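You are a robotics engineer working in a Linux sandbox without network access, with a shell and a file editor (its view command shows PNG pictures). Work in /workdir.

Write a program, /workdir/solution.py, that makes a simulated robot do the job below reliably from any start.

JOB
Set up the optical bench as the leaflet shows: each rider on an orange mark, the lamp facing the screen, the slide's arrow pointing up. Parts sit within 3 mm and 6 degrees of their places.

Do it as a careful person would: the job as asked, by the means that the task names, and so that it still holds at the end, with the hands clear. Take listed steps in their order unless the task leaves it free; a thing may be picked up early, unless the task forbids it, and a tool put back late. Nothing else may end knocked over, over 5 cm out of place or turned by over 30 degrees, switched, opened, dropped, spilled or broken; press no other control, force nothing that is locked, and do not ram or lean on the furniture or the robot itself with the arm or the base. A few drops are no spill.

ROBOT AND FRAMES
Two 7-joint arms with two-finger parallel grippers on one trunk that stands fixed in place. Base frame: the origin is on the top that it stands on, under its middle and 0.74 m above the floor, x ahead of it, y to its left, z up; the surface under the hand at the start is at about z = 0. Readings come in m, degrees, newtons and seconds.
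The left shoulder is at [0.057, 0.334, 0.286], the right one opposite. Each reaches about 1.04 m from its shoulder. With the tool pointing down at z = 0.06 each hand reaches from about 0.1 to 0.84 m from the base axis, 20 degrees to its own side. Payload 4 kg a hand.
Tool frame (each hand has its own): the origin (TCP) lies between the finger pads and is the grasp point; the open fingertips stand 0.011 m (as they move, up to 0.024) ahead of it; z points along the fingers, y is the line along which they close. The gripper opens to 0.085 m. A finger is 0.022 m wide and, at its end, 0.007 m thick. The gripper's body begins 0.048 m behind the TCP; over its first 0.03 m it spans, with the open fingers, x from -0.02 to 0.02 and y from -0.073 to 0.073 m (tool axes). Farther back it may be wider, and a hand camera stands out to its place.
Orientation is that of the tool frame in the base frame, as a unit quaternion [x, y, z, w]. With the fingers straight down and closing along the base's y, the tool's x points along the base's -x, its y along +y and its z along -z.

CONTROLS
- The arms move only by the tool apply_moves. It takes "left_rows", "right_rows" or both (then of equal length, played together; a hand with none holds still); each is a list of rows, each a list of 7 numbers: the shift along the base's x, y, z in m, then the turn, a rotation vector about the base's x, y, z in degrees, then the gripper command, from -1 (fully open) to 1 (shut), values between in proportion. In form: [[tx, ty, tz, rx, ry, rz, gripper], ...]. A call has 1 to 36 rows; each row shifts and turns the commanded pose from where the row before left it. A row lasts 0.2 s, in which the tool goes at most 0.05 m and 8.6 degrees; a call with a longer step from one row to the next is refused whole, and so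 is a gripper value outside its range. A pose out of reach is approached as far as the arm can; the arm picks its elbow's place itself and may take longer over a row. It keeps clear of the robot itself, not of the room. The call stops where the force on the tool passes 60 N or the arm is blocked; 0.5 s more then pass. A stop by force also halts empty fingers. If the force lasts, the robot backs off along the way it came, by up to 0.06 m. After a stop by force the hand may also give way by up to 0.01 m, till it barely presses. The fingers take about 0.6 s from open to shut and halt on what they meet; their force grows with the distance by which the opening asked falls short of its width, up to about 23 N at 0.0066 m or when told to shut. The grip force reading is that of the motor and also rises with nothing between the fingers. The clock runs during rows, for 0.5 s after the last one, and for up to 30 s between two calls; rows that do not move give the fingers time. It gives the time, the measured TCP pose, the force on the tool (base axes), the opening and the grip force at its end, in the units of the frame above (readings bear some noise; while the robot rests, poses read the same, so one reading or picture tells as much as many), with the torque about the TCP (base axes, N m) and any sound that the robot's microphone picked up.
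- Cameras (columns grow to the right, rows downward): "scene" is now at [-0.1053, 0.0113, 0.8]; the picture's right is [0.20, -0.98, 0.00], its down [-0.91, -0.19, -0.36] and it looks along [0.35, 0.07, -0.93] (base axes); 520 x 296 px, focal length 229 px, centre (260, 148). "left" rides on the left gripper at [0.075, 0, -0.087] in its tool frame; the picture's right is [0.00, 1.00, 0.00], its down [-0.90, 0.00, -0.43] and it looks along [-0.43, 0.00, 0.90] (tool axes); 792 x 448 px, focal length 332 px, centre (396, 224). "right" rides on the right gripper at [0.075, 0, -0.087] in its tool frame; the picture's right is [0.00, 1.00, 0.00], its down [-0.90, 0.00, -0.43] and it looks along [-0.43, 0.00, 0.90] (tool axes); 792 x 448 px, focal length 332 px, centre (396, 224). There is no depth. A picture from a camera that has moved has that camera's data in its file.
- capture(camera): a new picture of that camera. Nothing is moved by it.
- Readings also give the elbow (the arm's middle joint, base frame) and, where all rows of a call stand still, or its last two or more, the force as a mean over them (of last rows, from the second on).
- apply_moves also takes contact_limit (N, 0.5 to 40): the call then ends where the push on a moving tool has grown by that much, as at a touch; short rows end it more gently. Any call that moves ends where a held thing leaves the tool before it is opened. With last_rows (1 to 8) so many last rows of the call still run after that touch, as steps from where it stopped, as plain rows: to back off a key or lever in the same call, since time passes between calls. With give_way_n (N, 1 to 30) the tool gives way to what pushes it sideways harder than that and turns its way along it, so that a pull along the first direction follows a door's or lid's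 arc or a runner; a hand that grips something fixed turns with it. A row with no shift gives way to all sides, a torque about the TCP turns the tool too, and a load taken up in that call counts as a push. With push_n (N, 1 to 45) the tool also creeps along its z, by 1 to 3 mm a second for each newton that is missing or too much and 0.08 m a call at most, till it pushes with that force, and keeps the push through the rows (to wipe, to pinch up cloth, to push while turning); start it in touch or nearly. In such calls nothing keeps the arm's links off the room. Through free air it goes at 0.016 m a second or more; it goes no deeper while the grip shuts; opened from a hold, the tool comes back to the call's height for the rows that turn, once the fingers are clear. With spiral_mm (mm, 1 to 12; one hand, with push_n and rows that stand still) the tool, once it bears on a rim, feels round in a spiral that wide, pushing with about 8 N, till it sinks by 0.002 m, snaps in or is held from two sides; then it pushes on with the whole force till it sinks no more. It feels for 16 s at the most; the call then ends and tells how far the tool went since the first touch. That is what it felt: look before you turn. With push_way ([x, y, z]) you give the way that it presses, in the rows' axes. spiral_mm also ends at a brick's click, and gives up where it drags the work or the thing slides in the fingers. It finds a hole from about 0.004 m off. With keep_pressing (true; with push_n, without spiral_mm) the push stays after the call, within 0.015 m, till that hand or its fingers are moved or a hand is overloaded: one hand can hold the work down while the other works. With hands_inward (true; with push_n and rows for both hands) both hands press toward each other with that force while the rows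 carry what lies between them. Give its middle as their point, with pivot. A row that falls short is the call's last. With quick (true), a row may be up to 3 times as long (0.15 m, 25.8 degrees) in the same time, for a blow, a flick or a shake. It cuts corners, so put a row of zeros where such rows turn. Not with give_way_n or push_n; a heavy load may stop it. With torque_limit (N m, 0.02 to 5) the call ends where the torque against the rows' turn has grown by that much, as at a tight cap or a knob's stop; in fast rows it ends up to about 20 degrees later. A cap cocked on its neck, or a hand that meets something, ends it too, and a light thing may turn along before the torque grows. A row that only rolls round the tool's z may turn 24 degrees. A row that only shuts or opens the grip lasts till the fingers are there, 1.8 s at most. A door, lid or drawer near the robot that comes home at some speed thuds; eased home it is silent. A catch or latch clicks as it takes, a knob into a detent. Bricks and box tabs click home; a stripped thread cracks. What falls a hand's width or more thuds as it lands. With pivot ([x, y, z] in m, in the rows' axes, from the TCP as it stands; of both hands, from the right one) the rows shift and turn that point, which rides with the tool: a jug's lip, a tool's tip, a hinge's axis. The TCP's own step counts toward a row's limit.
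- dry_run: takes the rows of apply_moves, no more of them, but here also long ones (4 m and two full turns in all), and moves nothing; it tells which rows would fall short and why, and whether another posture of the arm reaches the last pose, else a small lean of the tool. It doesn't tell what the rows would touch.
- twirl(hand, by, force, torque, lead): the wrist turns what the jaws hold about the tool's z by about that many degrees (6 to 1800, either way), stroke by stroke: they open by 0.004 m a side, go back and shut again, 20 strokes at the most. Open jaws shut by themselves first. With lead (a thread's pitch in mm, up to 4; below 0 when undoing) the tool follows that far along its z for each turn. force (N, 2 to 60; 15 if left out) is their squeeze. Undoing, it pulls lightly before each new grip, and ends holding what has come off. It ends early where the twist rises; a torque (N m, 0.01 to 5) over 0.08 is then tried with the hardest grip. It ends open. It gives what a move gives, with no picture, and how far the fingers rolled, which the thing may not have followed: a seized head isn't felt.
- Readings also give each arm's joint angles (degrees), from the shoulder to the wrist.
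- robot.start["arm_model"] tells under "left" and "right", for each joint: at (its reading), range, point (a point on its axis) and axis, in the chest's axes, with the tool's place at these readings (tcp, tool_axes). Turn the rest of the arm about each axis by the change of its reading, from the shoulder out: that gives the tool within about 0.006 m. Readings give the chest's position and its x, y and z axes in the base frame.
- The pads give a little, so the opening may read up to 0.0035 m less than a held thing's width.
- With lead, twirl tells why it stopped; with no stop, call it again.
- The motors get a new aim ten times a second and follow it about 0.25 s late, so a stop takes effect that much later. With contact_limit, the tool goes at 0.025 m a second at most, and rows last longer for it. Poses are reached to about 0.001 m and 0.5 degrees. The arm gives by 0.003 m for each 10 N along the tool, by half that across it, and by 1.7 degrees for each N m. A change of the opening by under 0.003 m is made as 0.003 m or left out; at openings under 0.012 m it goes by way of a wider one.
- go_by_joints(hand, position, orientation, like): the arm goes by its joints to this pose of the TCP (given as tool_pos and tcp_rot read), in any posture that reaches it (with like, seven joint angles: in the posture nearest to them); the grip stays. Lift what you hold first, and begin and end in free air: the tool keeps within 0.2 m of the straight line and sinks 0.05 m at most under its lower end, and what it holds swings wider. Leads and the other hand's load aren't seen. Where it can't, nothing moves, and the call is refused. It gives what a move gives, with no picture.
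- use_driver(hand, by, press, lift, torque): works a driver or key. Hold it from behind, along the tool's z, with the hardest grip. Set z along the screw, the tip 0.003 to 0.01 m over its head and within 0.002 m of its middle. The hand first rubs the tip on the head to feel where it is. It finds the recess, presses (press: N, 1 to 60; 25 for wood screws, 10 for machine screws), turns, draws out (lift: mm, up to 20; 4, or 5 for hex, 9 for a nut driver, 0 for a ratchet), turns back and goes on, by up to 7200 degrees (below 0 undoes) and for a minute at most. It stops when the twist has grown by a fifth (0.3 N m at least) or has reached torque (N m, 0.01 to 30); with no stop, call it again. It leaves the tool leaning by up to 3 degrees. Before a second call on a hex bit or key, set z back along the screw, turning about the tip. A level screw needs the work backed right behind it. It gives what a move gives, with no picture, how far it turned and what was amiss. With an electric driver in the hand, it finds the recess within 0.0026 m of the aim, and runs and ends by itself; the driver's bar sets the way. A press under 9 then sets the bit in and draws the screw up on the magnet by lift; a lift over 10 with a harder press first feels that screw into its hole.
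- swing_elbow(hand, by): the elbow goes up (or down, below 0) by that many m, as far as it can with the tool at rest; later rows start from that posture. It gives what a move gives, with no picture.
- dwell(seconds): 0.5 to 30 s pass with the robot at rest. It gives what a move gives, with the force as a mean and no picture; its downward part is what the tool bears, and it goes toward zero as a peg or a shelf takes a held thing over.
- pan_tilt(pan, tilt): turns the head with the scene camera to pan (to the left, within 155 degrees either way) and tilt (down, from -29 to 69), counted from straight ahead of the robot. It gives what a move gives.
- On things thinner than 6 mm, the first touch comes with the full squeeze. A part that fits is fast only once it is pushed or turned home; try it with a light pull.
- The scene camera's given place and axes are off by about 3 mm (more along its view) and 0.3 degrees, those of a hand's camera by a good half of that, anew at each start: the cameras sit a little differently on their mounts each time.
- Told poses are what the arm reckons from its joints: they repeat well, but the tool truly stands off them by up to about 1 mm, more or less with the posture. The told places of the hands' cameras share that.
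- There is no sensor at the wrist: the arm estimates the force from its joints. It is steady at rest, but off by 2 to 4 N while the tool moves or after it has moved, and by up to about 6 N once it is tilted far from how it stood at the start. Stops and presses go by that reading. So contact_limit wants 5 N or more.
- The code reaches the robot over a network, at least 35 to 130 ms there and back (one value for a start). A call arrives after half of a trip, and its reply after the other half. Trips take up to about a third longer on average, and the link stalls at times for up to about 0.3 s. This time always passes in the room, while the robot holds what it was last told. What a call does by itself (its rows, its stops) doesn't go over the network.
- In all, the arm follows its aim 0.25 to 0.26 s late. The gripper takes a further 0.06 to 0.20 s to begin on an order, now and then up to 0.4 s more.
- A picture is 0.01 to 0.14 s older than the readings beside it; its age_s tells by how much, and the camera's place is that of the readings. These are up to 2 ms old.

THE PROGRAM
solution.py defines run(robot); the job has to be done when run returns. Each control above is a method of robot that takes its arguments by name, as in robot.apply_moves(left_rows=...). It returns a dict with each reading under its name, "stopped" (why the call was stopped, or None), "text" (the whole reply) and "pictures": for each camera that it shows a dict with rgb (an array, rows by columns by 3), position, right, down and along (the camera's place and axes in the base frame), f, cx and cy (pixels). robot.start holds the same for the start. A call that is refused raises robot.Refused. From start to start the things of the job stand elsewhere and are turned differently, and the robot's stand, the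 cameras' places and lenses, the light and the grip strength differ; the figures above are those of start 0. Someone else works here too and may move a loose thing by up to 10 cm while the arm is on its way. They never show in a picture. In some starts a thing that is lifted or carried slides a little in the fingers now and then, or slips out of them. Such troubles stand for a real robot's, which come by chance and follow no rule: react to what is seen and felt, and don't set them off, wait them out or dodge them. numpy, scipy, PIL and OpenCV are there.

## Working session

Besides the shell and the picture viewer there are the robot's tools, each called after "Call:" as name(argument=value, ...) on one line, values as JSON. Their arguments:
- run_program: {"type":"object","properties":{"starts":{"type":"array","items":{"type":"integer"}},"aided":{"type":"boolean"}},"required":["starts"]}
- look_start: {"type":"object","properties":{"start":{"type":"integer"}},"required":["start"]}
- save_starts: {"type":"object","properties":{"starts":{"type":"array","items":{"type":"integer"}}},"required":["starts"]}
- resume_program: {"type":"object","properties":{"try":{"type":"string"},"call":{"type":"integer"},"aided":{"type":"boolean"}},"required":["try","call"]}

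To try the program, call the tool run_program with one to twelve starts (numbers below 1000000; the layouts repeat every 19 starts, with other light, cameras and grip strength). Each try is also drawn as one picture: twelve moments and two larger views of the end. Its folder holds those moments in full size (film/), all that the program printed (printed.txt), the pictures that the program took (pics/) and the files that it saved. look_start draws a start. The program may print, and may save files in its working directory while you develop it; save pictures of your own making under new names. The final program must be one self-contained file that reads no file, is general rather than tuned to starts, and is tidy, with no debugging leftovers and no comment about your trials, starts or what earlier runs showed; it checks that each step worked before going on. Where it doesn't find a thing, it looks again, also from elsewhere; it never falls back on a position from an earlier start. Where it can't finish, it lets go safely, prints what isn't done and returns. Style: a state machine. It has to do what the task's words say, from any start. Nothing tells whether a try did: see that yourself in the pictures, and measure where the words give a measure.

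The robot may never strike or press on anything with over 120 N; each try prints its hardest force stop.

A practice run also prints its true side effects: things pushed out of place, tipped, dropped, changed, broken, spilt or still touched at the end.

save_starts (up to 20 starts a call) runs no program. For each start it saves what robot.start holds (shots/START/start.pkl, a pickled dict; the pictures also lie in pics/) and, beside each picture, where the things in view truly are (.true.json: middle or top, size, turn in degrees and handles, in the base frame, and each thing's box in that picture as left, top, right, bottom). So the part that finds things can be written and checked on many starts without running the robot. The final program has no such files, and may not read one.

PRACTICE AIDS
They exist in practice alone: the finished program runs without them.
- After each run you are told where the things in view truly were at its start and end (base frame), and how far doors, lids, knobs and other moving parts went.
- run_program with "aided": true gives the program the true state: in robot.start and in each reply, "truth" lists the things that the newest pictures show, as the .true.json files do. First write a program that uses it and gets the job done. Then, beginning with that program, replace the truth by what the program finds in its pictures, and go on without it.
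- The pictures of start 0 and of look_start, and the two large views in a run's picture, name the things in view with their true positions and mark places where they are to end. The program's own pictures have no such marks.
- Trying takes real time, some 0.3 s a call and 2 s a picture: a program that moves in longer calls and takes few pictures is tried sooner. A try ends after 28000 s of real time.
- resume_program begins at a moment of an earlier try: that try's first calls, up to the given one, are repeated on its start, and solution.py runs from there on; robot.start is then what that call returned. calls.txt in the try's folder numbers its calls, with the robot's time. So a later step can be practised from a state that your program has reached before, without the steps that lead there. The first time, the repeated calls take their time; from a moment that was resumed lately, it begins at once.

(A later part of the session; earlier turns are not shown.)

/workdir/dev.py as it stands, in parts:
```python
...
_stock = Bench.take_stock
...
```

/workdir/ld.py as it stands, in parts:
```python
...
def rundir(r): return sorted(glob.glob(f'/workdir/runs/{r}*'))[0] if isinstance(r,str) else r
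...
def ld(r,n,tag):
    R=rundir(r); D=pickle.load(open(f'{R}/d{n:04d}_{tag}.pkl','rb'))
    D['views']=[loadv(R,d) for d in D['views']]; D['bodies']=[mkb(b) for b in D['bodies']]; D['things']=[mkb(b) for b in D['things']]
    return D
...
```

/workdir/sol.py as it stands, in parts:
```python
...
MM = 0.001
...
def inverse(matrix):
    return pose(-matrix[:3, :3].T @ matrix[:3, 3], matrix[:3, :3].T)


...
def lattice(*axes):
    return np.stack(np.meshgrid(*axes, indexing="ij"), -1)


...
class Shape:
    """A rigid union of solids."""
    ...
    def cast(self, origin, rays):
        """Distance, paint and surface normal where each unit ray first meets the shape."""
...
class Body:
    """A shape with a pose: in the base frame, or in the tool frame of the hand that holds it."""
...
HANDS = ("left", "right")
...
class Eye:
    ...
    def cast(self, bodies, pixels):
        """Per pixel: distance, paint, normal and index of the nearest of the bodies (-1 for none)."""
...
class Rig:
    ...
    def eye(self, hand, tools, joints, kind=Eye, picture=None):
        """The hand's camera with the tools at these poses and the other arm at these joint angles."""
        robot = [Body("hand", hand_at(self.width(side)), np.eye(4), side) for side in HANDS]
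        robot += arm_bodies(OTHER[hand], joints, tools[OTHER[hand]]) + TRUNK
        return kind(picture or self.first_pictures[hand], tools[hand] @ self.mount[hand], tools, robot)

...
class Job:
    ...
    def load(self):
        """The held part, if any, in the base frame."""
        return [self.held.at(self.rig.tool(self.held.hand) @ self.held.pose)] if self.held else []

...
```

```bash
cd /workdir && cat dev.py ld.py sh.py lg.sh ed.py build.py; ls runs/017_start4 | head -80
```

```text
# ---- development wrapper
import time as _time, pickle as _pickle, traceback as _tb
np.set_printoptions(precision=2, suppress=True, linewidth=200)
_LOG = None; _T0 = _time.time(); _TRUTH = []; _NPIC = [0]; _JOB = [None]; _TIMES = Counter()
def L(*a): print('%5.0f' % (_time.time() - _T0), *a, file=_LOG, flush=True)
def show(T): return 'p=%s r=%s' % (np.round(T[:3, 3] / MM, 1), np.round(Rotation.from_matrix(T[:3, :3]).as_euler('xyz', degrees=True), 1))
class Spy:
    def __init__(s, robot):
        s.r = robot; s.Refused = robot.Refused; s.start = robot.start; s.n = 0
    def __getattr__(s, name):
        def call(**k):
            t = _time.time()
            try: rep = getattr(s.r, name)(**k)
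            except s.r.Refused as e:
                L('   REFUSED', name, str(e)[:60], np.round(k.get('position', 0), 3), np.round(k.get('like', 0)), 'from', np.round(_JOB[0].rig.joints(k['hand'])) if 'hand' in k else ''); raise
            s.n += 1; _TIMES[name] += _time.time() - t; _TIMES[name + '#'] += 1
            if name == 'go_by_joints':
                d = np.array(rep[k['hand'] + '_joint angles']) - k['like']
                if np.abs(d).max() > 20: L('   POSTURE', s.n, k['hand'], 'like', np.round(k['like']), 'off', np.round(d))
            if name == 'capture':
                _NPIC[0] = s.n
                if rep.get('truth'): _TRUTH[:] = rep['truth']
            elif rep.get('stopped'):
                L('   STOPPED', s.n, name, rep['stopped'][:260], 'F', rep['left_force'], rep['right_force'])
            return rep
        return call
def terr(body, world):
    c = carry(world, body.shape.middle); T = [t for t in _TRUTH if t['name'].endswith(body.name)]
    if not T: return ''
    t = min(T, key=lambda t: length(c - t['centre']))
    dy = (heading(world) - t['yaw'] + (90 if body.name in ('slide', 'screen') else 0) + 90) % 180 - 90
    return '[%s err %s yaw %.1f tilt %.1f/%s]' % (body.name, np.round((c - t['centre']) / MM, 1), dy, np.degrees(np.arccos(min(1, world[2, 2]))), t['tilt'])
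def dump(tag, views, bodies, **extra):
    def B(b): return (b.name, b.pose, b.hand, None if b.name in KINDS else ([(q.corners / MM, int(q.paint)) for q in b.shape.solids], b.shape.spacing))
    j = _JOB[0]
    _pickle.dump(dict(views=[dict(n=v.n, hand=v.hand, camera=v.camera, tools=v.tools, widths=v.widths, joints=v.joints, bal=j.rig.table_colour.get(v.hand)) for v in views],
                      bodies=[B(b) for b in bodies], things=[B(b) for b in j.bench.things()], marks=j.bench.marks, truth=list(_TRUTH), **extra), open('d%04d_%s.pkl' % (_NPIC[0], tag), 'wb'))
_look = Rig.look
def look(self, *hands):
    vs = _look(self, *hands)
    for k, (h, v) in enumerate(zip(hands, vs)):
        v.hand = h; v.n = self.robot.n - len(hands) + 1 + k; v.widths = {s: self.width(s) for s in HANDS}; v.joints = self.joints(OTHER[h])
    return vs
Rig.look = look
_follow = follow
def follow(body, views, known, *a):
    s = _follow(body, views, known, *a)
    L('   follow', [v.n for v in views], body.name, body.hand, 'sup %.2f match %.2f shown %d' % (s.support, s.match, s.shown), 'moved', np.round((s.body.middle - body.middle) / MM, 1), '%.1f' % angle_between(s.body.pose, body.pose), terr(s.body, views[-1].placed(s.body)))
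    dump('follow', views, [body, s.body]); return s
_run = Fit.run
def frun(self, *a):
    before = {b: b.pose for b in self.free}
    r = _run(self, *a)
    if self.focus is not None:
        j = _JOB[0]; v = self.views[-1]; bs = list(self.free); top = bs[-1]
        rel = inverse(j.bench.goal(j.step)) @ v.placed(top)
        L('   stack', [v.n for v in self.views], 'rel', show(rel), 'doubt', '%.2f' % (self.doubt(top, bs[-2]) / MM), ' '.join('%s s%s' % (b.name, '/'.join('%.2f' % self.support(b, w) for w in self.views)) for b in bs), ' '.join(terr(b, v.placed(b)) for b in bs[-2:]))
        dump('stack', self.views, bs, before=list(before.values()), step=STEPS.index(j.step))
    return r
Fit.run = frun
_stock = Bench.take_stock
def stock(self, views):
    r = _stock(self, views)
    L('   stock', r, 'seated', [STEPS.index(s) for s in self.seated], 'missing', [n for n in KINDS if self.missing(n)], 'marks', self.marks and np.round(np.array(self.marks) / MM, 1), [b.name for b in self.fixtures])
    for b in self.loose: L('     loose', b.name, show(b.pose))
    dump('stock', views, self.loose, seated=[STEPS.index(s) for s in self.seated]); return r
Bench.take_stock = stock
import io as _io, base64 as _b64, zlib as _zlib
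_CLS = dict(Body=Body, Visit=Visit, Bench=Bench, Rig=Rig, Job=Job)
def enc(o, memo):
    if isinstance(o, Step): return ('#step', STEPS.index(o))
    if isinstance(o, Shape):
        k = [n for n in KINDS if KINDS[n].shape is o]
        return ('#kind', k[0]) if k else ('#shape', [(q.corners / MM, int(q.paint)) for q in o.solids], o.spacing)
    if type(o).__name__ in _CLS:
        if id(o) in memo: return ('#ref', id(o))
        memo.add(id(o)); d = {k: v for k, v in vars(o).items() if k not in ('robot', 'views')}
        if 'reading' in d:
            d['reading'] = {k: v for k, v in d['reading'].items() if k not in ('pictures', 'truth', 'arm_model')}
            d['first_pictures'] = {h: dict(f=p['f'], cx=p['cx'], cy=p['cy'], rgb=('#zeros', p['rgb'].shape)) for h, p in d['first_pictures'].items()}
        return ('#obj', type(o).__name__, id(o), enc(d, memo))
    if isinstance(o, dict): return ('#dict', isinstance(o, Counter), [(enc(k, memo), enc(v, memo)) for k, v in o.items()])
    if isinstance(o, list): return [enc(v, memo) for v in o]
    return o
def dec(o, memo):
    if isinstance(o, list): return [dec(v, memo) for v in o]
    if not (isinstance(o, tuple) and o and isinstance(o[0], str) and o[0][0] == '#'): return o
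    if o[0] == '#step': return STEPS[o[1]]
    if o[0] == '#kind': return KINDS[o[1]].shape
    if o[0] == '#shape': return Shape([Solid(c, Paint(q)) for c, q in o[1]], o[2])
    if o[0] == '#zeros': return np.zeros(o[1], np.uint8)
    if o[0] == '#ref': return memo[o[1]]
    if o[0] == '#dict': return (Counter if o[1] else dict)({dec(k, memo): dec(v, memo) for k, v in o[2]})
    memo[o[2]] = x = object.__new__(_CLS[o[1]]); vars(x).update(dec(o[3], memo)); return x
def snap(job, name): open('s%04d_%s.snap' % (job.rig.robot.n, name), 'wb').write(_zlib.compress(_pickle.dumps((name, job.rig.robot.n, enc(job, set())))))
def unsnap(data):
    name, n, o = _pickle.loads(_zlib.decompress(data)); job = dec(o, {}); job.views = []; return name, n, job
_RESUME = None
def wrap(name):
    f = getattr(Job, name)
    def g(self):
        L(name.upper(), self.step if name != 'choose' else '', 'call', self.rig.robot.n)
        snap(self, name)
        try: r = f(self)
        except Setback as e:
            L('   SETBACK', e); raise
        if (name == 'choose' and r is State.APPROACH) or (name == 'carry' and r is State.ALIGN):
            v = self.visit; L('   visit', v.hand, 'w %.0f open %.0f lean %.0f cost %.1f margin %.1f' % (v.width / MM, v.opening / MM, lean(v.tool), v.cost, self.margin / MM), show(v.tool), 'obs' * self.observing)
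        if name == 'grasp': L('   width %.1f' % (self.rig.width(self.held.hand) / MM))
        return r
    setattr(Job, name, g)
for _s in State:
    if _s is not State.DONE: wrap(_s.name.lower())
def run(robot):
    global _LOG
    _LOG = open('log.txt', 'w')
    if _RESUME:
        name, n, job = unsnap(_b64.b64decode(_RESUME)); job.rig.robot = Spy(robot); job.rig.robot.n = n; _JOB[0] = job
        def first():
            del job.survey
            return State[name.upper()]
        job.survey = first
    else: job = _JOB[0] = Job(Spy(robot))
    try: job.run()
    except Exception:
        L(_tb.format_exc()); print(_tb.format_exc()[-600:])
    L('END', dict(_TIMES), 'clock', job.rig.reading.get('clock'))
from dv import *
import glob,sys,time
def mkb(t):
    n,p,h,so=t
    return Body(n,KINDS[n].shape if so is None else Shape([Solid(c,Paint(q)) for c,q in so[0]],so[1]),p,h)
def rundir(r): return sorted(glob.glob(f'/workdir/runs/{r}*'))[0] if isinstance(r,str) else r
def loadv(R,d):
    caps=[int(l.split()[0]) for l in open(R+'/calls.txt') if l.strip().endswith('capture')]
    F=sorted((x for x in glob.glob(R+'/pics/*.png') if not x.split('/')[-1].startswith('000')),key=lambda x:int(x.split('/')[-1].split('_')[0]))
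    f=F[d['k'] if 'k' in d else caps.index(d['n'])][:-4]; assert f.endswith(d['hand']),(f,d['n']); p=json.load(open(f+'.json')); p['rgb']=np.array(Image.open(f+'.png').convert('RGB'))
    if 'f' not in p: print(p.keys())
    h=d['hand']; robot=[Body('hand',hand_at(d['widths'][k]),np.eye(4),k) for k in HANDS]+arm_bodies(OTHER[h],d['joints'],d['tools'][OTHER[h]])+TRUNK
    v=View(p,d['camera'],d['tools'],robot).balance(d['bal']); v.hand=h; v.n=d['n']; return v
def ld(r,n,tag):
    R=rundir(r); D=pickle.load(open(f'{R}/d{n:04d}_{tag}.pkl','rb'))
    D['views']=[loadv(R,d) for d in D['views']]; D['bodies']=[mkb(b) for b in D['bodies']]; D['things']=[mkb(b) for b in D['things']]
    return D
def others(D,bodies): return [t for t in D['things'] if not any(t.name==b.name and b.hand is None and length(t.middle-b.middle)<0.015 for b in bodies)]
from ld import *
# usage: sh.py run n:tag ...   shows every view of the dumps with the bodies' outlines
def crop(v,bs,size=420,pad=25,wireit=True):
    P=np.vstack([carry(v.placed(b),b.shape.corners) for b in bs if b.name!='rail'] )
    px=np.clip(v.project(P)[0],0,v.size); c=(px.min(0)+px.max(0))/2; h=(px.max(0)-px.min(0)).max()/2+pad; s=size/(2*h)
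    M=np.array([[s,0,-(c[0]-h)*s],[0,s,-(c[1]-h)*s]])
    im=cv2.warpAffine(np.clip(255*(np.clip(v.colour,0,255)/255.)**0.7,0,255).astype(np.uint8),M,(size,size),flags=cv2.INTER_CUBIC)
    if wireit:
        g=(lattice(np.arange(size),np.arange(size))[...,::-1].reshape(-1,2))/s+(c-h)
        d,p,n,w=v.cast(bs+v.robot,g); lab=np.where(w<len(bs),w*20+p,-20).reshape(size,size)
        e=(lab!=np.roll(lab,1,0))|(lab!=np.roll(lab,1,1)); e&=(np.add.outer(np.arange(size),np.arange(size))%3==0); im[e]=(0,255,255)
    im=np.ascontiguousarray(im[::-1,::-1]) if v.camera[2,1]>0 else im
    cv2.putText(im,str(v.n),(4,16),0,0.5,(255,255,0)); return im
if __name__=='__main__':
    ims=[]
    for a in sys.argv[2:]:
        n,tag=a.split(':'); D=ld(sys.argv[1],int(n),{'f':'follow','s':'stack'}[tag]); bs=D['bodies'][1:]
        ims+=[crop(v,bs) for v in D['views']]
    sheet(ims,4)
#!/bin/sh
# lg.sh RUN FROM_TIME TO_TIME [width]
awk -v a=$2 -v b=$3 '$1>=a && $1<=b' runs/$1/log.txt | grep -v "TRIM\|RELEASE\|RECOVER\|SEARCH" | sed -e 's/ at mark /@/; s/stopped in row/row/; s/; the commanded pose.*F / F /' | awk '{k=$2 $3 $4; if(k!=p || $2!="REFUSED")print; p=k}' | cut -c1-${4:-150}
def sub(f,a,b):
    f='/workdir/src/'+{'a':'a_geometry','b':'b_models','c':'c_vision','d':'d_finding','e':'e_planning','f':'f_rig','g':'g_bench','h':'h_job'}[f]+'.py'
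    s=open(f).read(); assert s.count(a)==1,(f,a,s.count(a)); open(f,'w').write(s.replace(a,b))
def cut(f,a,b,new):
    f='/workdir/src/'+{'a':'a_geometry','b':'b_models','c':'c_vision','d':'d_finding','e':'e_planning','f':'f_rig','g':'g_bench','h':'h_job'}[f]+'.py'
    s=open(f).read(); assert s.count(a)==1,(f,a,s.count(a)); i=s.index(a); j=s.index(b,i+1) if b else len(s); open(f,'w').write(s[:i]+new+s[j:])
import glob,sys,base64
src=''.join(open(f).read() for f in sorted(glob.glob('/workdir/src/*.py')))
open('/workdir/sol.py','w').write(src)
if len(sys.argv)>1:
    extra=''.join('\n\n'+('_RESUME = %r\n' % base64.b64encode(open(f,'rb').read()).decode() if f.endswith('.snap') else open(f).read()) for f in sys.argv[1:] if f!='final')
    open('/workdir/solution.py','w').write(src+extra)
calls.txt
d0015_stock.pkl
d0020_follow.pkl
d0022_follow.pkl
d0028_follow.pkl
d0033_follow.pkl
d0033_stack.pkl
d0037_follow.pkl
d0037_stack.pkl
d0040_follow.pkl
d0040_stack.pkl
d0043_follow.pkl
d0043_stack.pkl
d0047_follow.pkl
d0047_stack.pkl
d0050_follow.pkl
d0050_stack.pkl
d0055_stack.pkl
d0061_follow.pkl
d0063_follow.pkl
d0069_follow.pkl
d0076_follow.pkl
d0076_stack.pkl
d0080_follow.pkl
d0080_stack.pkl
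d0084_follow.pkl
d0084_stack.pkl
d0089_stack.pkl
d0094_follow.pkl
d0096_follow.pkl
d0102_follow.pkl
d0108_follow.pkl
d0108_stack.pkl
d0112_follow.pkl
d0112_stack.pkl
d0116_follow.pkl
d0116_stack.pkl
d0119_follow.pkl
d0119_stack.pkl
d0122_follow.pkl
d0122_stack.pkl
d0127_stack.pkl
d0132_follow.pkl
d0151_stock.pkl
d0155_follow.pkl
d0157_follow.pkl
d0163_follow.pkl
d0167_follow.pkl
d0167_stack.pkl
d0171_follow.pkl
d0171_stack.pkl
d0175_follow.pkl
d0175_stack.pkl
d0180_stack.pkl
d0185_follow.pkl
d0187_follow.pkl
d0193_follow.pkl
d0200_follow.pkl
d0206_follow.pkl
d0206_stack.pkl
d0217_follow.pkl
d0217_stack.pkl
film
film.png
log.txt
pics
printed.txt
s0000_search.snap
s0000_survey.snap
s0016_approach.snap
s0016_choose.snap
s0022_grasp.snap
s0028_carry.snap
s0031_align.snap
s0043_insert.snap
s0047_trim.snap
s0050_release.snap
s0053_check.snap
s0055_approach.snap
s0055_choose.snap
```

```bash
cd /workdir && cat runs/017_start1/printed.txt | head -40; grep -n "STATE\|==" runs/017_start1/log.txt | head -5; wc runs/017_start1/log.txt; head -c 1500 runs/017_start1/log.txt
```

```text
the lamp has slipped out
grasp: the fingers didn't meet the lens as expected
not done: lens at mark 3
  260  4713 25628 runs/017_start1/log.txt
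    0 SURVEY None call 0
    0 SEARCH None call 0
  130    stock True seated [] missing [] marks [-170.5  -95.6   19.8  170.2] ['leaflet', 'clutter', 'clutter', 'board', 'board', 'wall', 'wall']
  130      loose lamp p=[263.6 -14.    8.9] r=[-76.9   0.  146. ]
  130      loose frame p=[ 487.4 -395.3   23.6] r=[  0.1   0.1 100. ]
  130      loose lens p=[ 320.4 -420.1   10. ] r=[ 73.2 -64.2 -88.4]
  130      loose clip p=[ 308.1 -241.3   26.5] r=[ 0.1 -0.4 89.9]
  130      loose screen p=[397.8 325.7  21.2] r=[-0.2  0.  -1.2]
  130      loose rider p=[308.2 328.3  20.3] r=[ -0.1   0.2 -91.7]
  130      loose rider p=[310.7 418.3  20.8] r=[-0.1  0.1 88.3]
  130      loose rider p=[223.1 330.5  20.4] r=[-0.6  0.1 88.5]
  130      loose rider p=[225.5 420.9  20.7] r=[-0.4 -0.4 88.3]
  130      loose slide p=[401.1 428.7  22.3] r=[  0.3   0.4 178.2]
  130 CHOOSE  call 16
  133    visit left w 22 open 42 lean 15 cost 0.5 margin 3.0 p=[310.7 421.6  71.6] r=[179.9  15.1  88.3] 
  133 APPROACH rider at mark 1 call 16
  151    follow [19] rider None sup 0.95 match 0.81 shown 91 moved [ 0.3 -0.4 -0.3] 0.1 [rider err [ 0.9 -0.  -1.5] yaw 0.3 tilt 0.1/0]
  153    follow [19, 21] rider None sup 0.96 match 0.85 shown 188 moved [-0.1  0.  -0.2] 0.2 [rider err [ 0.8 -0.  -1.7] yaw 0.3 tilt 0.1/0]
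  153 GRASP rider at mark 1 call 21
  168    follow [27] rider left sup 0.96 match 0.34 shown 73 moved [-0.8 -0.  -0.1] 0.3 [rider err [ 1.  -0.2 -1. ] yaw 0.3 tilt 0.7/0]
  168    width 22.0
  168 C
```

```bash
cd /workdir && grep -n -v "follow\|stack\|TRIM\|RELEASE\|CHECK\|ALIGN\|INSERT" runs/017_start1/log.txt | sed -n '38,130p' | cut -c1-190
```

```text
85:  364 GRASP rider at mark 4 call 113
87:  379    width 22.0
88:  379 CARRY rider at mark 4 call 119
89:  404    visit right w 22 open 42 lean 30 cost 0.5 margin 3.0 p=[144.3 -26.8  73.6] r=[ 180.   -30.1 -137.8] obs
96:  424    STOPPED 131 apply_moves stopped in row 17 (right hand): the force on the tool changed by as much as was asked; the commanded pose now lies on the row's line, as far along as the 
103:  433 CHOOSE  call 138
104:  435    visit left w 40 open 60 lean 15 cost 0.6 margin 3.0 p=[259.8 -64.9  35.1] r=[178.1 -15.  146.5] obs
105:  435 APPROACH lamp at mark 1 call 138
108:  462 GRASP lamp at mark 1 call 146
109:  474    STOPPED 151 apply_moves stopped in row 18 (left hand): the held thing left the tool; the commanded pose is now the measured one F [-1.6, -0.3, -1.1] [0.0, -2.0, -0.7]
110:  476    width 0.0
111:  476 CARRY lamp at mark 1 call 153
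112:  476 SURVEY lamp at mark 1 call 153
113:  476 SEARCH lamp at mark 1 call 153
114:  564    stock True seated [0, 1, 2, 3] missing [] marks [-170.5  -95.6   19.8  170.2] ['leaflet', 'clutter', 'clutter', 'board', 'board', 'wall', 'wall']
115:  564      loose lamp p=[393.8 -60.3  23.9] r=[-78.3 -89.8 170. ]
116:  564      loose frame p=[ 487.7 -395.4   22.3] r=[ -0.1   0.2 100.3]
117:  564      loose lens p=[ 321.1 -399.6   19.8] r=[-102.1   64.4   91.8]
118:  564      loose clip p=[ 308.3 -241.7   26.6] r=[-0.2  0.4 90. ]
119:  564      loose screen p=[397.1 325.6  21.2] r=[-0.1  0.3 -1.4]
120:  564      loose slide p=[401.3 429.7  22.8] r=[ 2.2 -0.6 -1.6]
121:  564 CHOOSE  call 171
122:  565    visit right w 40 open 60 lean 30 cost 0.3 margin 3.0 p=[ 396.6 -110.3   31.1] r=[-179.8   29.9  -73.3] 
123:  565 APPROACH lamp at mark 1 call 171
126:  585 GRASP lamp at mark 1 call 176
128:  600    width 39.6
129:  600 CARRY lamp at mark 1 call 182
130:  605    REFUSED go_by_joints it found no way there; nothing moved [0.39 0.19 0.19] [ 75.  37.   0. 118. -56. -44.  41.] from [ 31.   4.  -4. 124. -24.  22. -27.]
131:  624    visit right w 40 open 60 lean 61 cost 0.5 margin 3.0 p=[386.9 193.6 127.6] r=[152.3 -56.5  65.9] obs
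144:  662 CHOOSE  call 201
145:  663    visit right w 60 open 80 lean 0 cost 0.5 margin 3.0 p=[ 487.6 -395.2   69.2] r=[-179.9   -0.2  -79.7] obs
146:  663 APPROACH frame at mark 2 call 201
149:  677 GRASP frame at mark 2 call 208
151:  690    width 60.1
152:  690 CARRY frame at mark 2 call 214
153:  706    visit right w 60 open 80 lean 0 cost 0.2 margin 3.0 p=[337.1 148.4 122.4] r=[180.    0.5  42.3] obs
166:  734 CHOOSE  call 232
167:  746    visit right w 56 open 76 lean 15 cost 0.6 margin 3.0 p=[ 280.7 -412.3   33.3] r=[ 166.3    6.7 -120.1] obs
168:  746 APPROACH lens at mark 3 call 232
171:  766 GRASP lens at mark 3 call 239
172:  773    STOPPED 242 apply_moves stopped in row 5 (right hand): the force on the tool changed by as much as was asked; the commanded pose now lies on the row's line, as far along as the 
173:  779    SETBACK the fingers didn't meet the lens as expected
174:  779 RECOVER lens at mark 3 call 245
175:  783 SURVEY lens at mark 3 call 247
176:  783 SEARCH lens at mark 3 call 247
177:  855    stock True seated [0, 1, 2, 3, 4, 5] missing [] marks [-170.5  -95.6   19.8  170.2] ['leaflet', 'clutter', 'clutter', 'board', 'board', 'wall', 'wall']
178:  855      loose lens p=[ 342.7 -410.7    9.4] r=[-178.2   87.     6.8]
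179:  855      loose clip p=[ 309.  -240.    26.4] r=[ 0.2 -0.7 89.7]
180:  855      loose screen p=[398.3 325.1  21.6] r=[-0.6 -0.5 -1.5]
181:  855      loose slide p=[400.5 428.3  22.3] r=[  0.2  -0.3 178.2]
182:  855 CHOOSE  call 263
183:  859    visit left w 16 open 36 lean 1 cost 0.5 margin 3.0 p=[ 309.1 -240.5   62.8] r=[-179.3    0.2   -0.3] 
184:  859 APPROACH clip at mark 4 call 263
187:  879 GRASP clip at mark 4 call 269
189:  892    width 18.1
190:  892 CARRY clip at mark 4 call 275
191:  906    visit left w 16 open 36 lean 2 cost 0.2 margin 3.0 p=[141.8 -31.5 115.7] r=[-180.     2.4  -47.9] obs
204:  937 CHOOSE  call 293
205:  942    visit left w 3 open 23 lean 0 cost 0.3 margin 3.0 p=[400.8 428.4  72.8] r=[-179.7    0.2   88.2] obs
206:  942 APPROACH slide at mark 2 call 293
209:  956 GRASP slide at mark 2 call 301
211:  969    width 2.8
212:  969 CARRY slide at mark 2 call 307
213: 1000    visit left w 3 open 23 lean 0 cost 0.5 margin 3.0 p=[338.3 146.4 145.8] r=[-180.     0.   -47.9] obs
220: 1027    STOPPED 320 apply_moves stopped in row 34 (left hand): the force on the tool changed by as much as was asked; the commanded pose now lies on the row's line, as far along as the 
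227: 1040 CHOOSE  call 327
228: 1043    visit left w 3 open 23 lean 1 cost 0.3 margin 3.0 p=[397.7 325.9  90.1] r=[179.5   0.6  88.5] obs
229: 1043 APPROACH screen at mark 4 call 327
232: 1062 GRASP screen at mark 4 call 334
234: 1075    width 2.8
235: 1075 CARRY screen at mark 4 call 340
236: 1109    visit left w 3 open 23 lean 0 cost 0.2 margin 3.0 p=[141.4 -32.2 156.9] r=[-180.    -0.3  -48.1] obs
249: 1137 CHOOSE  call 359
250: 1140 SURVEY screen at mark 4 call 359
251: 1140 SEARCH screen at mark 4 call 359
252: 1219    stock True seated [0, 1, 2, 3, 4, 5, 7, 8, 9] missing [] marks [-170.5  -95.6   19.8  170.2] ['leaflet', 'clutter', 'clutter', 'board', 'board', 'wall', 'wall']
253: 1219      loose lens p=[ 342.7 -417.6    9.4] r=[-176.5   87.    -0.3]
254: 1219 CHOOSE  call 378
255: 1220    visit right w 18 open 38 lean 27 cost 0.4 margin 3.0 p=[ 346.  -417.8   26. ] r=[179.8 -27.  176.4] 
256: 1220 APPROACH lens at mark 3 call 378
258: 1229 CHOOSE  call 381
259: 1231 FINISH screen at mark 4 call 381
260: 1236 END {'go_by_joints': 542.4337604045868, 'go_by_joints#': 106, 'capture': 77.44485926628113, 'capture#': 129, 'apply_moves': 416.1299021244049, 'apply_moves#': 147} clock 1094.3
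```

```bash
cd /workdir && sed -n '167,174p;252,260p' runs/017_start1/log.txt | cut -c1-250; python sh.py 017_start1 236:f 238:f 381:f 2>&1 | tail -3; ls runs/017_start1/ | grep "d02[34]\|d03[78]"
```

```text
  746    visit right w 56 open 76 lean 15 cost 0.6 margin 3.0 p=[ 280.7 -412.3   33.3] r=[ 166.3    6.7 -120.1] obs
  746 APPROACH lens at mark 3 call 232
  762    follow [237] lens None sup 0.78 match 0.50 shown 212 moved [-0.4  2.9  0.2] 4.8 [lens err [-0.  10.9  2.8] yaw 10.3 tilt 92.6/83]
  766    follow [237, 239] lens None sup 0.80 match 0.51 shown 402 moved [ 1.2 -4.2 -1.5] 14.4 [lens err [1.2 6.8 1.3] yaw 2.1 tilt 89.7/83]
  766 GRASP lens at mark 3 call 239
  773    STOPPED 242 apply_moves stopped in row 5 (right hand): the force on the tool changed by as much as was asked; the commanded pose now lies on the row's line, as far along as the tool got F [-1.7, -1.4, -1.2] [-3.9, -3.0, 18.0]
  779    SETBACK the fingers didn't meet the lens as expected
  779 RECOVER lens at mark 3 call 245
 1219    stock True seated [0, 1, 2, 3, 4, 5, 7, 8, 9] missing [] marks [-170.5  -95.6   19.8  170.2] ['leaflet', 'clutter', 'clutter', 'board', 'board', 'wall', 'wall']
 1219      loose lens p=[ 342.7 -417.6    9.4] r=[-176.5   87.    -0.3]
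 1219 CHOOSE  call 378
 1220    visit right w 18 open 38 lean 27 cost 0.4 margin 3.0 p=[ 346.  -417.8   26. ] r=[179.8 -27.  176.4] 
 1220 APPROACH lens at mark 3 call 378
 1229    follow [381] lens None sup 0.67 match 0.53 shown 230 moved [-0.6  4.  -1.1] 8.6 [lens err [-0.3 -1.  -1. ] yaw -6.8 tilt 93.0/93]
 1229 CHOOSE  call 381
 1231 FINISH screen at mark 4 call 381
 1236 END {'go_by_joints': 542.4337604045868, 'go_by_joints#': 106, 'capture': 77.44485926628113, 'capture#': 129, 'apply_moves': 416.1299021244049, 'apply_moves#': 147} clock 1094.3
    R=rundir(r); D=pickle.load(open(f'{R}/d{n:04d}_{tag}.pkl','rb'))
                               ~~~~^^^^^^^^^^^^^^^^^^^^^^^^^^^^^^^^
FileNotFoundError: [Errno 2] No such file or directory: '/workdir/runs/017_start1/d0236_follow.pkl'
d0232_stack.pkl
d0237_follow.pkl
d0239_follow.pkl
d0377_stock.pkl
d0381_follow.pkl
```

```bash
cd /workdir && python sh.py 017_start1 239:f 381:f 2>&1 | tail -3; python - <<'E'
from ld import *
D=ld('017_start1',239,'follow')
print([ (t['name'],t['centre'],t['tilt'],t['yaw']) for t in D['truth'] if 'lens' in t['name'] or 'board' in t['name']])
E
```

```text
[('mounted lens', [0.297, -0.413, 0.015], 83, -89.0), ('optics board', [0.368, -0.285, 0.011], 0, -90.0), ('rider board', [0.308, 0.373, 0.017], 0, -92.0)]
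```

View /workdir/pics/a.png

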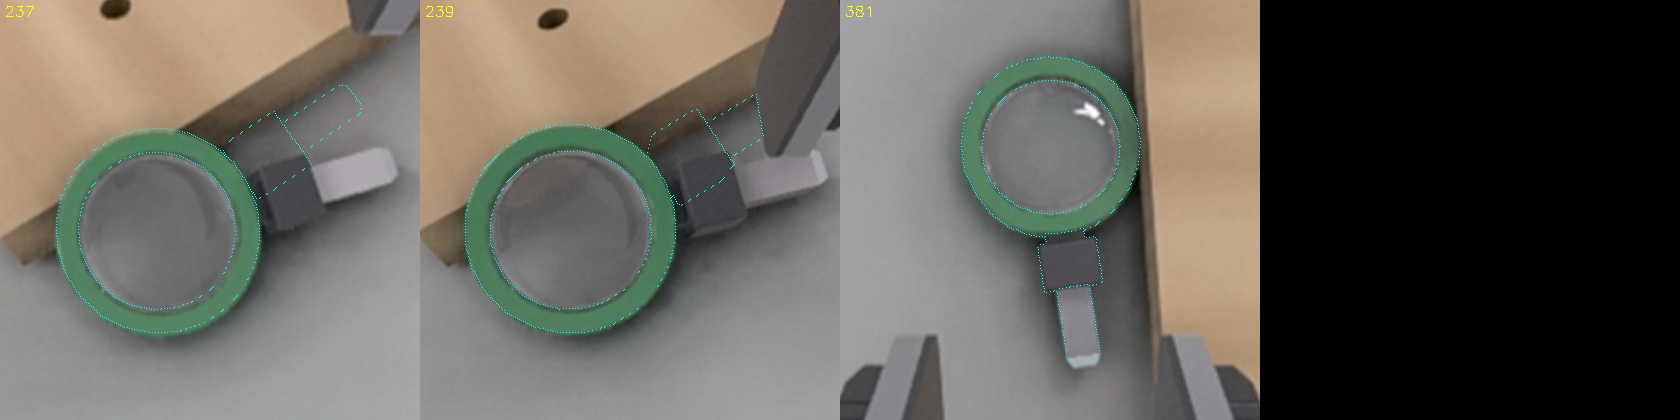

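```bash
cd /workdir && ./lg.sh 017_start4 0 700 210 | cut -c1-210 | head -90
```

```text
    0 SURVEY None call 0
  132    stock True seated [] missing [] marks [-171.4  -96.4   19.4  171. ] ['leaflet', 'clutter', 'clutter', 'board', 'board', 'wall', 'wall']
  132      loose lamp p=[ 460.8 -359.5   48.1] r=[-146.   -89.5   67.8]
  132      loose frame p=[ 305.9 -334.4   29.3] r=[  0.2  -0.1 -89.9]
  132      loose lens p=[ 439.4 -245.    24.5] r=[ -0.   -0.3 -90.1]
  132      loose clip p=[ 306.4 -245.9   27.4] r=[-0.3  0.5 89.9]
  132      loose screen p=[394.8 351.1  21.3] r=[  -0.1    0.4 -170.8]
  132      loose rider p=[305.9 336.4  19.4] r=[ -0.3  -0.4 -81. ]
  132      loose rider p=[291.6 425.7  20.2] r=[-0.1  0.  99.2]
  132      loose rider p=[221.7 323.1  19.4] r=[-0.3 -0.1 99.3]
  132      loose rider p=[207.4 412.1  20.1] r=[ 0.1  0.  99.1]
  132      loose slide p=[379.5 452.8  21. ] r=[-0.7 -1.4  8.9]
  132 CHOOSE  call 16
  133    visit right w 22 open 42 lean 15 cost 0.6 margin 3.0 p=[222.  319.8  70.2] r=[179.7 -15.1  99.3] 
  133 APPROACH rider@1 call 16
  155    follow [20] rider None sup 0.86 match 0.81 shown 83 moved [-4.8 -0.3  0.6] 0.2 [rider err [-4.2 -0.2 -2. ] yaw 0.4 tilt 0.2/0]
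  157    follow [20, 22] rider None sup 0.89 match 0.80 shown 167 moved [-0.2  0.1  0.9] 0.2 [rider err [-4.3 -0.1 -1.1] yaw 0.5 tilt 0.3/0]
  157 GRASP rider@1 call 22
  171    follow [28] rider right sup 0.63 match 0.51 shown 113 moved [-22.    1.   42.9] 90.3 [rider err [  2.3  -8.4 -48.1] yaw -89.8 tilt 10.9/0]
  171    width 21.9
  171 CARRY rider@1 call 28
  191    visit right w 22 open 42 lean 26 cost 0.3 margin 3.0 p=[405.9 183.4 126.4] r=[-179.8  -26.1  142.7] obs
  191 ALIGN rider@1 call 31
  193    follow [32, 33] rider right sup 0.39 match 0.19 shown 260 moved [ 0.6 -0.1 -1.1] 0.1 [rider err [ -0.3   0.2 -47.7] yaw 89.6 tilt 0.2/11]
  194    stack [32, 33] rel p=[ 2.7  3.  80.1] r=[ 0.4 -0.1 -0.1] doubt 0.56 rail s0.74/0.12 rider s0.16/0.29 [rail err [-0.8  0.6  2.6] yaw -0.3 tilt 0.0/0] [rider err [ -0.4   0.2 -46.4] yaw 89.6 tilt 0.5/11]
  202    follow [36, 37] rider right sup 0.57 match 0.27 shown 210 moved [ 19.   -2.8 -39.1] 89.7 [rider err [-1.6 -1.2 -3.8] yaw -0.8 tilt 1.7/11]
  202    stack [36, 37] rel p=[ 3.1  0.5 61.4] r=[-1.6 -0.8 89.7] doubt 0.32 rail s0.68/0.24 rider s0.41/0.77 [rail err [-1.1  0.3  2.2] yaw -0.3 tilt 0.0/0] [rider err [-1.7 -1.3 -3.5] yaw -0.6 tilt 1.8/11]
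  213    follow [39, 40] rider right sup 0.76 match 0.41 shown 169 moved [ 0.3  2.  -2.2] 11.7 [rider err [ 0.4 -0.7 -1. ] yaw 0.1 tilt 12.0/12]
  213    stack [39, 40] rel p=[-2.7  5.5 18.6] r=[ 1.4 11.1  0.4] doubt 0.27 rail s0.77/0.61 rider s0.92/0.21 [rail err [-2.1  2.2  1.3] yaw -0.3 tilt 0.0/0] [rider err [-0.5 -1.2 -2.7] yaw 0.1 tilt 11.2/12]
  219    follow [42, 43] rider right sup 0.75 match 0.42 shown 166 moved [ 1.  -0.  -0.4] 0.9 [rider err [ 0.5 -1.8 -2.2] yaw -0.3 tilt 1.2/1]
  219    stack [42, 43] rel p=[-1.   0.4 17.4] r=[0.5 0.5 0. ] doubt 0.30 rail s0.77/0.68 rider s0.96/0.18 [rail err [-1.7  1.8  1.6] yaw -0.3 tilt 0.0/0] [rider err [-0.1 -2.3 -3.1] yaw -0.3 tilt 0.7/1]
  219 INSERT rider@1 call 43
  229    follow [46, 47] rider right sup 0.68 match 0.44 shown 135 moved [ 0.4  1.7 -0. ] 1.0 [rider err [ 1.3 -2.9 -2.9] yaw 0.4 tilt 0.8/1]
  229    stack [46, 47] rel p=[ 1.1  5.  -2.5] r=[ 0.4 -0.8  0.7] doubt 0.35 rail s0.84/0.68 rider s0.87/0.14 [rail err [-2.   2.6  2.5] yaw -0.3 tilt 0.0/0] [rider err [ 0.3 -3.7 -4.1] yaw 0.4 tilt 0.9/1]
  235    follow [49, 50] rider right sup 0.70 match 0.45 shown 127 moved [ 0.9 -0.  -0.5] 1.1 [rider err [ 0.9 -2.9 -2.9] yaw -0.3 tilt 0.3/1]
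  235    stack [49, 50] rel p=[-0.4  4.6 -1.7] r=[ 0.1 -0.9  0.2] doubt 0.36 rail s0.84/0.62 rider s0.93/0.14 [rail err [-2.1  2.8  2.3] yaw -0.4 tilt 0.0/0] [rider err [ 0.2 -3.3 -3.6] yaw -0.3 tilt 0.9/1]
  241 CHECK rider@1 call 53
  242    stack [54, 55] rel p=[-4.6 -0.  -1.3] r=[ 0.5 -0.   0.1] doubt 0.25 rail s0.84/0.78 rider s0.83/0.82 [rail err [-2.1  2.4  3.1] yaw -0.3 tilt 0.0/0] [rider err [-1.6  2.5  0.7] yaw -0.2 tilt 0.5/0]
  242 CHOOSE  call 55
  243    visit left w 22 open 42 lean 0 cost 0.3 margin 3.0 p=[402.2 196.6  77.9] r=[179.5   0.   52.8] obs
  243 APPROACH rider@1 call 55
  257    follow [61] rider None sup 0.94 match 0.68 shown 84 moved [ 1.1 -3.  -0.6] 0.4 [rider err [-0.5 -0.5  0. ] yaw -0.6 tilt 0.5/0]
  259    follow [61, 63] rider None sup 0.96 match 0.70 shown 167 moved [-0.4 -0.3 -0.9] 0.1 [rider err [-0.8 -0.8 -0.9] yaw -0.4 tilt 0.5/0]
  259 GRASP rider@1 call 63
  273    follow [69] rider left sup 0.92 match 0.60 shown 63 moved [-0.5 -0.  -0. ] 0.3 [rider err [-1.9 -1.  -1.6] yaw -0.5 tilt 0.7/0]
  273    width 21.9
  273 CARRY rider@1 call 69
  302    visit left w 22 open 42 lean 0 cost 0.5 margin 3.0 p=[399.4 192.2  79.4] r=[ 180.     0.3 -127.3] obs
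  302 ALIGN rider@1 call 74
  304    follow [75, 76] rider left sup 0.88 match 0.30 shown 173 moved [-0.2 -0.   0.4] 0.5 [rider err [ 1.4  1.6 -2. ] yaw -0.1 tilt 0.8/0]
  304    stack [75, 76] rel p=[-1.8 -4.  80.4] r=[ 0.  -0.7  0.4] doubt 0.26 rail s0.61/0.97 rider s0.82/0.97 [rail err [-0.2 -0.6 -0.9] yaw -0.5 tilt 0.0/0] [rider err [ 1.2  1.5 -1.6] yaw -0.1 tilt 0.7/0]
  314    follow [79, 80] rider left sup 0.87 match 0.47 shown 177 moved [-0.4 -0.1  0.6] 0.3 [rider err [ 1.3  1.4 -1.7] yaw -0.5 tilt 0.3/0]
  314    stack [79, 80] rel p=[ 0.3  0.2 16.2] r=[ 0.1 -0.3  0.1] doubt 0.27 rail s0.67/0.78 rider s0.91/0.79 [rail err [-0.5 -0.3 -0.4] yaw -0.6 tilt 0.0/0] [rider err [ 1.1  1.2 -1.4] yaw -0.5 tilt 0.3/0]
  314 INSERT rider@1 call 80
  325    follow [83, 84] rider left sup 0.85 match 0.49 shown 167 moved [-0.  -0.1  0.1] 0.1 [rider err [ 0.9  0.9 -1.4] yaw -0.6 tilt 0.2/1]
  325    stack [83, 84] rel p=[ 0.3 -0.   0.3] r=[-0.2  0.6  0. ] doubt 0.26 rail s0.76/0.86 rider s0.76/0.95 [rail err [-0.6 -0.6 -0.2] yaw -0.6 tilt 0.0/0] [rider err [ 0.6  0.7 -1. ] yaw -0.6 tilt 0.6/1]
  331 CHECK rider@1 call 87
  333    stack [88, 89] rel p=[ 0.8  0.4 -0.1] r=[ 0.1  0.3 -0.1] doubt 0.28 rail s0.76/0.67 rider s0.85/0.97 [rail err [-0.2 -0.3 -0.4] yaw -0.5 tilt 0.0/0] [rider err [ 0.9  0.6 -1.6] yaw 0.3 tilt 0.3/0]
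  333 CHOOSE  call 89
  334    visit right w 22 open 42 lean 15 cost 0.4 margin 3.0 p=[306.6 333.7  70.2] r=[-179.7  -14.6   98.9] obs
  334 APPROACH rider@2 call 89
  349    follow [94] rider None sup 0.84 match 0.79 shown 84 moved [-5.6 -0.2  0.6] 0.2 [rider err [-4.6  0.4 -2. ] yaw 0.2 tilt 0.4/0]
  352    follow [94, 96] rider None sup 0.93 match 0.80 shown 169 moved [0.4 0.1 1.1] 0.4 [rider err [-4.3  0.6 -0.9] yaw 0.5 tilt 0.2/0]
  352 GRASP rider@2 call 96
  367    follow [102] rider right sup 0.48 match 0.46 shown 56 moved [-6.  -1.4 12.6] 2.5 [rider err [ -0.5  -1.2 -15.4] yaw 0.4 tilt 2.4/0]
  367    width 21.9
  367 CARRY rider@2 call 102
  388    visit right w 22 open 42 lean 18 cost 0.2 margin 3.0 p=[356.  127.1  89.2] r=[179.9 -17.5  52.4] obs
  388 ALIGN rider@2 call 106
  390    follow [107, 108] rider right sup 0.82 match 0.21 shown 180 moved [  7.   -2.6 -15.2] 2.6 [rider err [-1.4  3.2  1.6] yaw 1.0 tilt 2.7/2]
  390    stack [107, 108] rel p=[-2.2  2.3 94.4] r=[1.2 2.4 0.4] doubt 0.57 rail s0.30/0.00 rider s0.89/0.82 [rail err [-2.2  1.8  2. ] yaw -0.4 tilt 0.0/0] [rider err [-1.5  3.2  1.3] yaw 1.0 tilt 2.7/2]
  400    follow [111, 112] rider right sup 0.86 match 0.39 shown 169 moved [-0.3  0.2  0.2] 0.5 [rider err [-1.9  2.6  1.1] yaw -0.0 tilt 0.9/1]
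  400    stack [111, 112] rel p=[-0.5 -0.  15.7] r=[-0.6  0.4 -0.6] doubt 0.28 rail s0.44/0.83 rider s0.91/0.80 [rail err [-2.8  2.   2.8] yaw -0.4 tilt 0.0/0] [rider err [-1.8  2.6  1.4] yaw -0.0 tilt 0.7/1]
  400 INSERT rider@2 call 112
  410    follow [115, 116] rider right sup 0.93 match 0.44 shown 147 moved [-0.1  0.   0.2] 0.2 [rider err [-2.5  2.7  1.2] yaw 0.5 tilt 0.5/0]
  410    stack [115, 116] rel p=[-1.   0.1 -0.4] r=[-0.3  0.1  0. ] doubt 0.26 rail s0.67/0.72 rider s0.96/0.87 [rail err [-2.9  1.7  2.9] yaw -0.5 tilt 0.0/0] [rider err [-2.5  2.8  1.4] yaw 0.5 tilt 0.3/0]
  415    follow [118, 119] rider right sup 0.90 match 0.45 shown 141 moved [-0.1  0.   0.1] 0.1 [rider err [-2.6  2.6  1.2] yaw 0.5 tilt 0.4/0]
  415    stack [118, 119] rel p=[-1.   0.1 -0.4] r=[-0.3  0.1  0.1] doubt 0.26 rail s0.67/0.72 rider s0.95/0.85 [rail err [-3.   1.7  2.9] yaw -0.5 tilt 0.0/0] [rider err [-2.5  2.7  1.4] yaw 0.5 tilt 0.4/0]
  420    follow [121, 122] rider right sup 0.92 match 0.44 shown 141 moved [-0.2  0.   0.3] 0.9 [rider err [-2.6  2.6  1. ] yaw 1.2 tilt 0.4/1]
  420    stack [121, 122] rel p=[ 0.8  0.2 -0.5] r=[-0.  -0.1  0.7] doubt 0.25 rail s0.67/0.77 rider s0.93/0.83 [rail err [-2.9  1.9  3.1] yaw -0.5 tilt 0.0/0] [rider err [-2.5  2.7  1.4] yaw 1.2 tilt 0.1/1]
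  426 CHECK rider@2 call 125
  428    stack [126, 127] rel p=[ 0.3  0.1 -0.6] r=[ 0.3  0.2 -0.2] doubt 0.27 rail s0.67/0.92 rider s0.93/0.94 [rail err [-2.3  1.6  2.1] yaw -0.4 tilt 0.0/0] [rider err [-2.   2.9  0.4] yaw 0.5 tilt 0.4/0]
  428 CHOOSE  call 127
  429    visit left w 22 open 42 lean 15 cost 0.5 margin 3.0 p=[291.  428.8  71. ] r=[179.9  15.   99.2] obs
  429 APPROACH rider@3 call 127
  439    follow [132] rider None sup 0.98 match 0.87 shown 92 moved [-2.  -1.5  0.2] 0.2 [rider err [-0.4 -0.7 -1.6] yaw 0.0 tilt 0.2/0]
  442 SURVEY rider@3 call 134
  520    stock True seated [0, 1] missing [] marks [-171.4  -96.4   19.4  171. ] ['leaflet', 'clutter', 'clutter', 'board', 'board', 'wall', 'wall']
  520      loose lamp p=[ 460.6 -359.7   47.8] r=[-144.9  -89.4   66.7]
  520      loose frame p=[ 306.1 -334.4   29.4] r=[  0.5  -0.2 -89.7]
```

```bash
cd /workdir && cat > t30.py <<'E'
from ld import *
import sol
R=rundir(sys.argv[1]); D=ld(R,int(sorted(glob.glob(R+'/d*_stock.pkl'))[0].split('/d')[-1][:4]),'stock')
ims=[]
for h in HANDS:
    vs=[v for v in D['views'] if v.hand==h]
    p=json.load(open(R+f'/pics/000_{h}.json')) if os.path.exists(R+f'/pics/000_{h}.json') else None
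    m=inverse(vs[0].tools[h])@vs[0].camera
    print(h,'mount',m[:3,3]/MM, vs[0].focal, vs[0].centre)
    for v in vs:
        f=Body('hand',Shape(v.robot[HANDS.index(h)].shape.solids[:4],1.5*MM),np.eye(4),h)
        im=np.clip(255*(np.clip(v.colour,0,255)/255.)**0.7,0,255).astype(np.uint8)
        s=3; x0,x1,y0,y1=180,620,220,448
        big=cv2.resize(im[y0:y1,x0:x1],None,fx=s,fy=s,interpolation=cv2.INTER_CUBIC)
        g=(lattice(np.arange(big.shape[0]),np.arange(big.shape[1]))[...,::-1].reshape(-1,2)+0.5)/s-0.5+(x0,y0)
        d,pp,n,w=v.cast([f],g); lab=w.reshape(big.shape[:2])
        e=(lab!=np.roll(lab,1,0))|(lab!=np.roll(lab,1,1)); e&=(np.add.outer(np.arange(e.shape[0]),np.arange(e.shape[1]))%3==0); big[e]=(0,255,255)
        ims.append(big)
Image.fromarray(np.vstack([ims[0],ims[3]])).save('pics/a.png')
E
sed -i '1a import os' t30.py; python t30.py 017_start4; ls runs/017_start4/pics | head; cat dv.py | head -30
```

```text
000_left.json
000_left.png
000_right.json
000_right.png
000_scene.json
000_scene.png
007_left.json
007_left.png
009_left.json
009_left.png
import pickle,json,numpy as np,cv2
from sol import *
from PIL import Image
np.set_printoptions(precision=2,suppress=True,linewidth=170)
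def toolpose(r,h): return pose(r[h+'_tool_pos'],Rotation.from_quat(r[h+'_tcp_rot']).as_matrix())
def campose(p): return pose(p['position'],Rotation.from_matrix(np.array([p['right'],p['down'],p['along']]).T).as_matrix())
def mkview(p,r,hand=None,bal=None):
    tools={h:toolpose(r,h) for h in('left','right')}
    if hand is None: hand=min(tools,key=lambda h:length(tools[h][:3,3]-p['position']))
    v=View(p,campose(p),hand,tools,{h:r[h+'_width'] for h in tools},np.ones(3) if bal is None else bal); v.rgb=p['rgb']; return v
_a=np.radians(25.46)
MOUNT=pose((0.075,0,-0.087),np.array([[0,1,0],[-np.cos(_a),0,-np.sin(_a)],[-np.sin(_a),0,np.cos(_a)]]).T)
DOWN=turn(Y,180)
def load(f,bal=None,other=None,w=0.085,wo=0.085):
    d=pickle.load(open(f+'.pkl','rb')); p=d['pic']; C=campose(p)
    tools={'own':C@inverse(MOUNT),'other':pose((0,0,9)) if other is None else other}
    v=View(p,C,'own',tools,{'own':w,'other':wo},np.ones(3) if bal is None else bal); v.rgb=p['rgb']; v.truth=d['truth']; return v
def overlay(view,traces,size=400,box=None,pad=12,dots=True):
    ts=[t for t in traces if t.view is view]
    px=np.vstack([t.project()[1] for t in ts]) if ts else np.array([[0,0],view.size])
    if box is None:
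        c=(px.min(0)+px.max(0))/2; h=(px.max(0)-px.min(0)).max()/2+pad; box=(c[0]-h,c[1]-h,2*h)
    s=size/box[2]
    M=np.array([[s,0,-box[0]*s],[0,s,-box[1]*s]])
    img=np.clip(255*(np.clip(view.colour,0,255)/255.)**0.65,0,255).astype(np.uint8)
    im=cv2.warpAffine(img,M,(size,size),flags=cv2.INTER_CUBIC)
    if dots:
      for t in ts:
        ok=t.agrees
        for p,o in zip(t.project()[1],ok):Traceback (most recent call last):
  File "/workdir/t30.py", line 4, in <module>
    R=rundir(sys.argv[1]); D=ld(R,int(sorted(glob.glob(R+'/d*_stock.pkl'))[0].split('/d')[-1][:4]),'stock')
                             ~~^^^^^^^^^^^^^^^^^^^^^^^^^^^^^^^^^^^^^^^^^^^^^^^^^^^^^^^^^^^^^^^^^^^^^^^^^^^^
  File "/workdir/ld.py", line 15, in ld
    R=rundir(r); D=pickle.load(open(f'{R}/d{n:04d}_{tag}.pkl','rb'))
  File "/workdir/ld.py", line 6, in rundir
    def rundir(r): return sorted(glob.glob(f'/workdir/runs/{r}*'))[0] if isinstance(r,str) else r
                          ~~~~~~~~~~~~~~~~~~~~~~~~~~~~~~~~~~~~~~~~^^^
IndexError: list index out of range
```

View /workdir/pics/a.png

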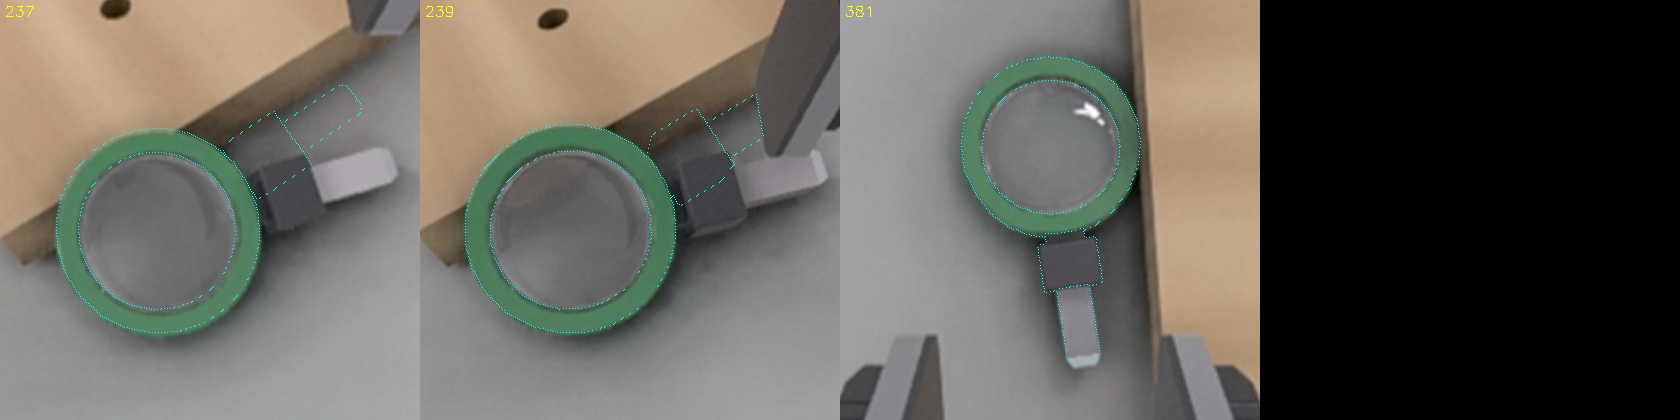

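```bash
cd /workdir && sed -i "s|def rundir(r): return|def rundir(r): return r if r.startswith('/') else|" ld.py && python t30.py 017_start4
```

```text
left mount [ 73.38   0.03 -83.03] 331.8 [395.5 223.5]
right mount [ 75.3  -0.5 -86.5] 331.8 [395.5 223.5]
```

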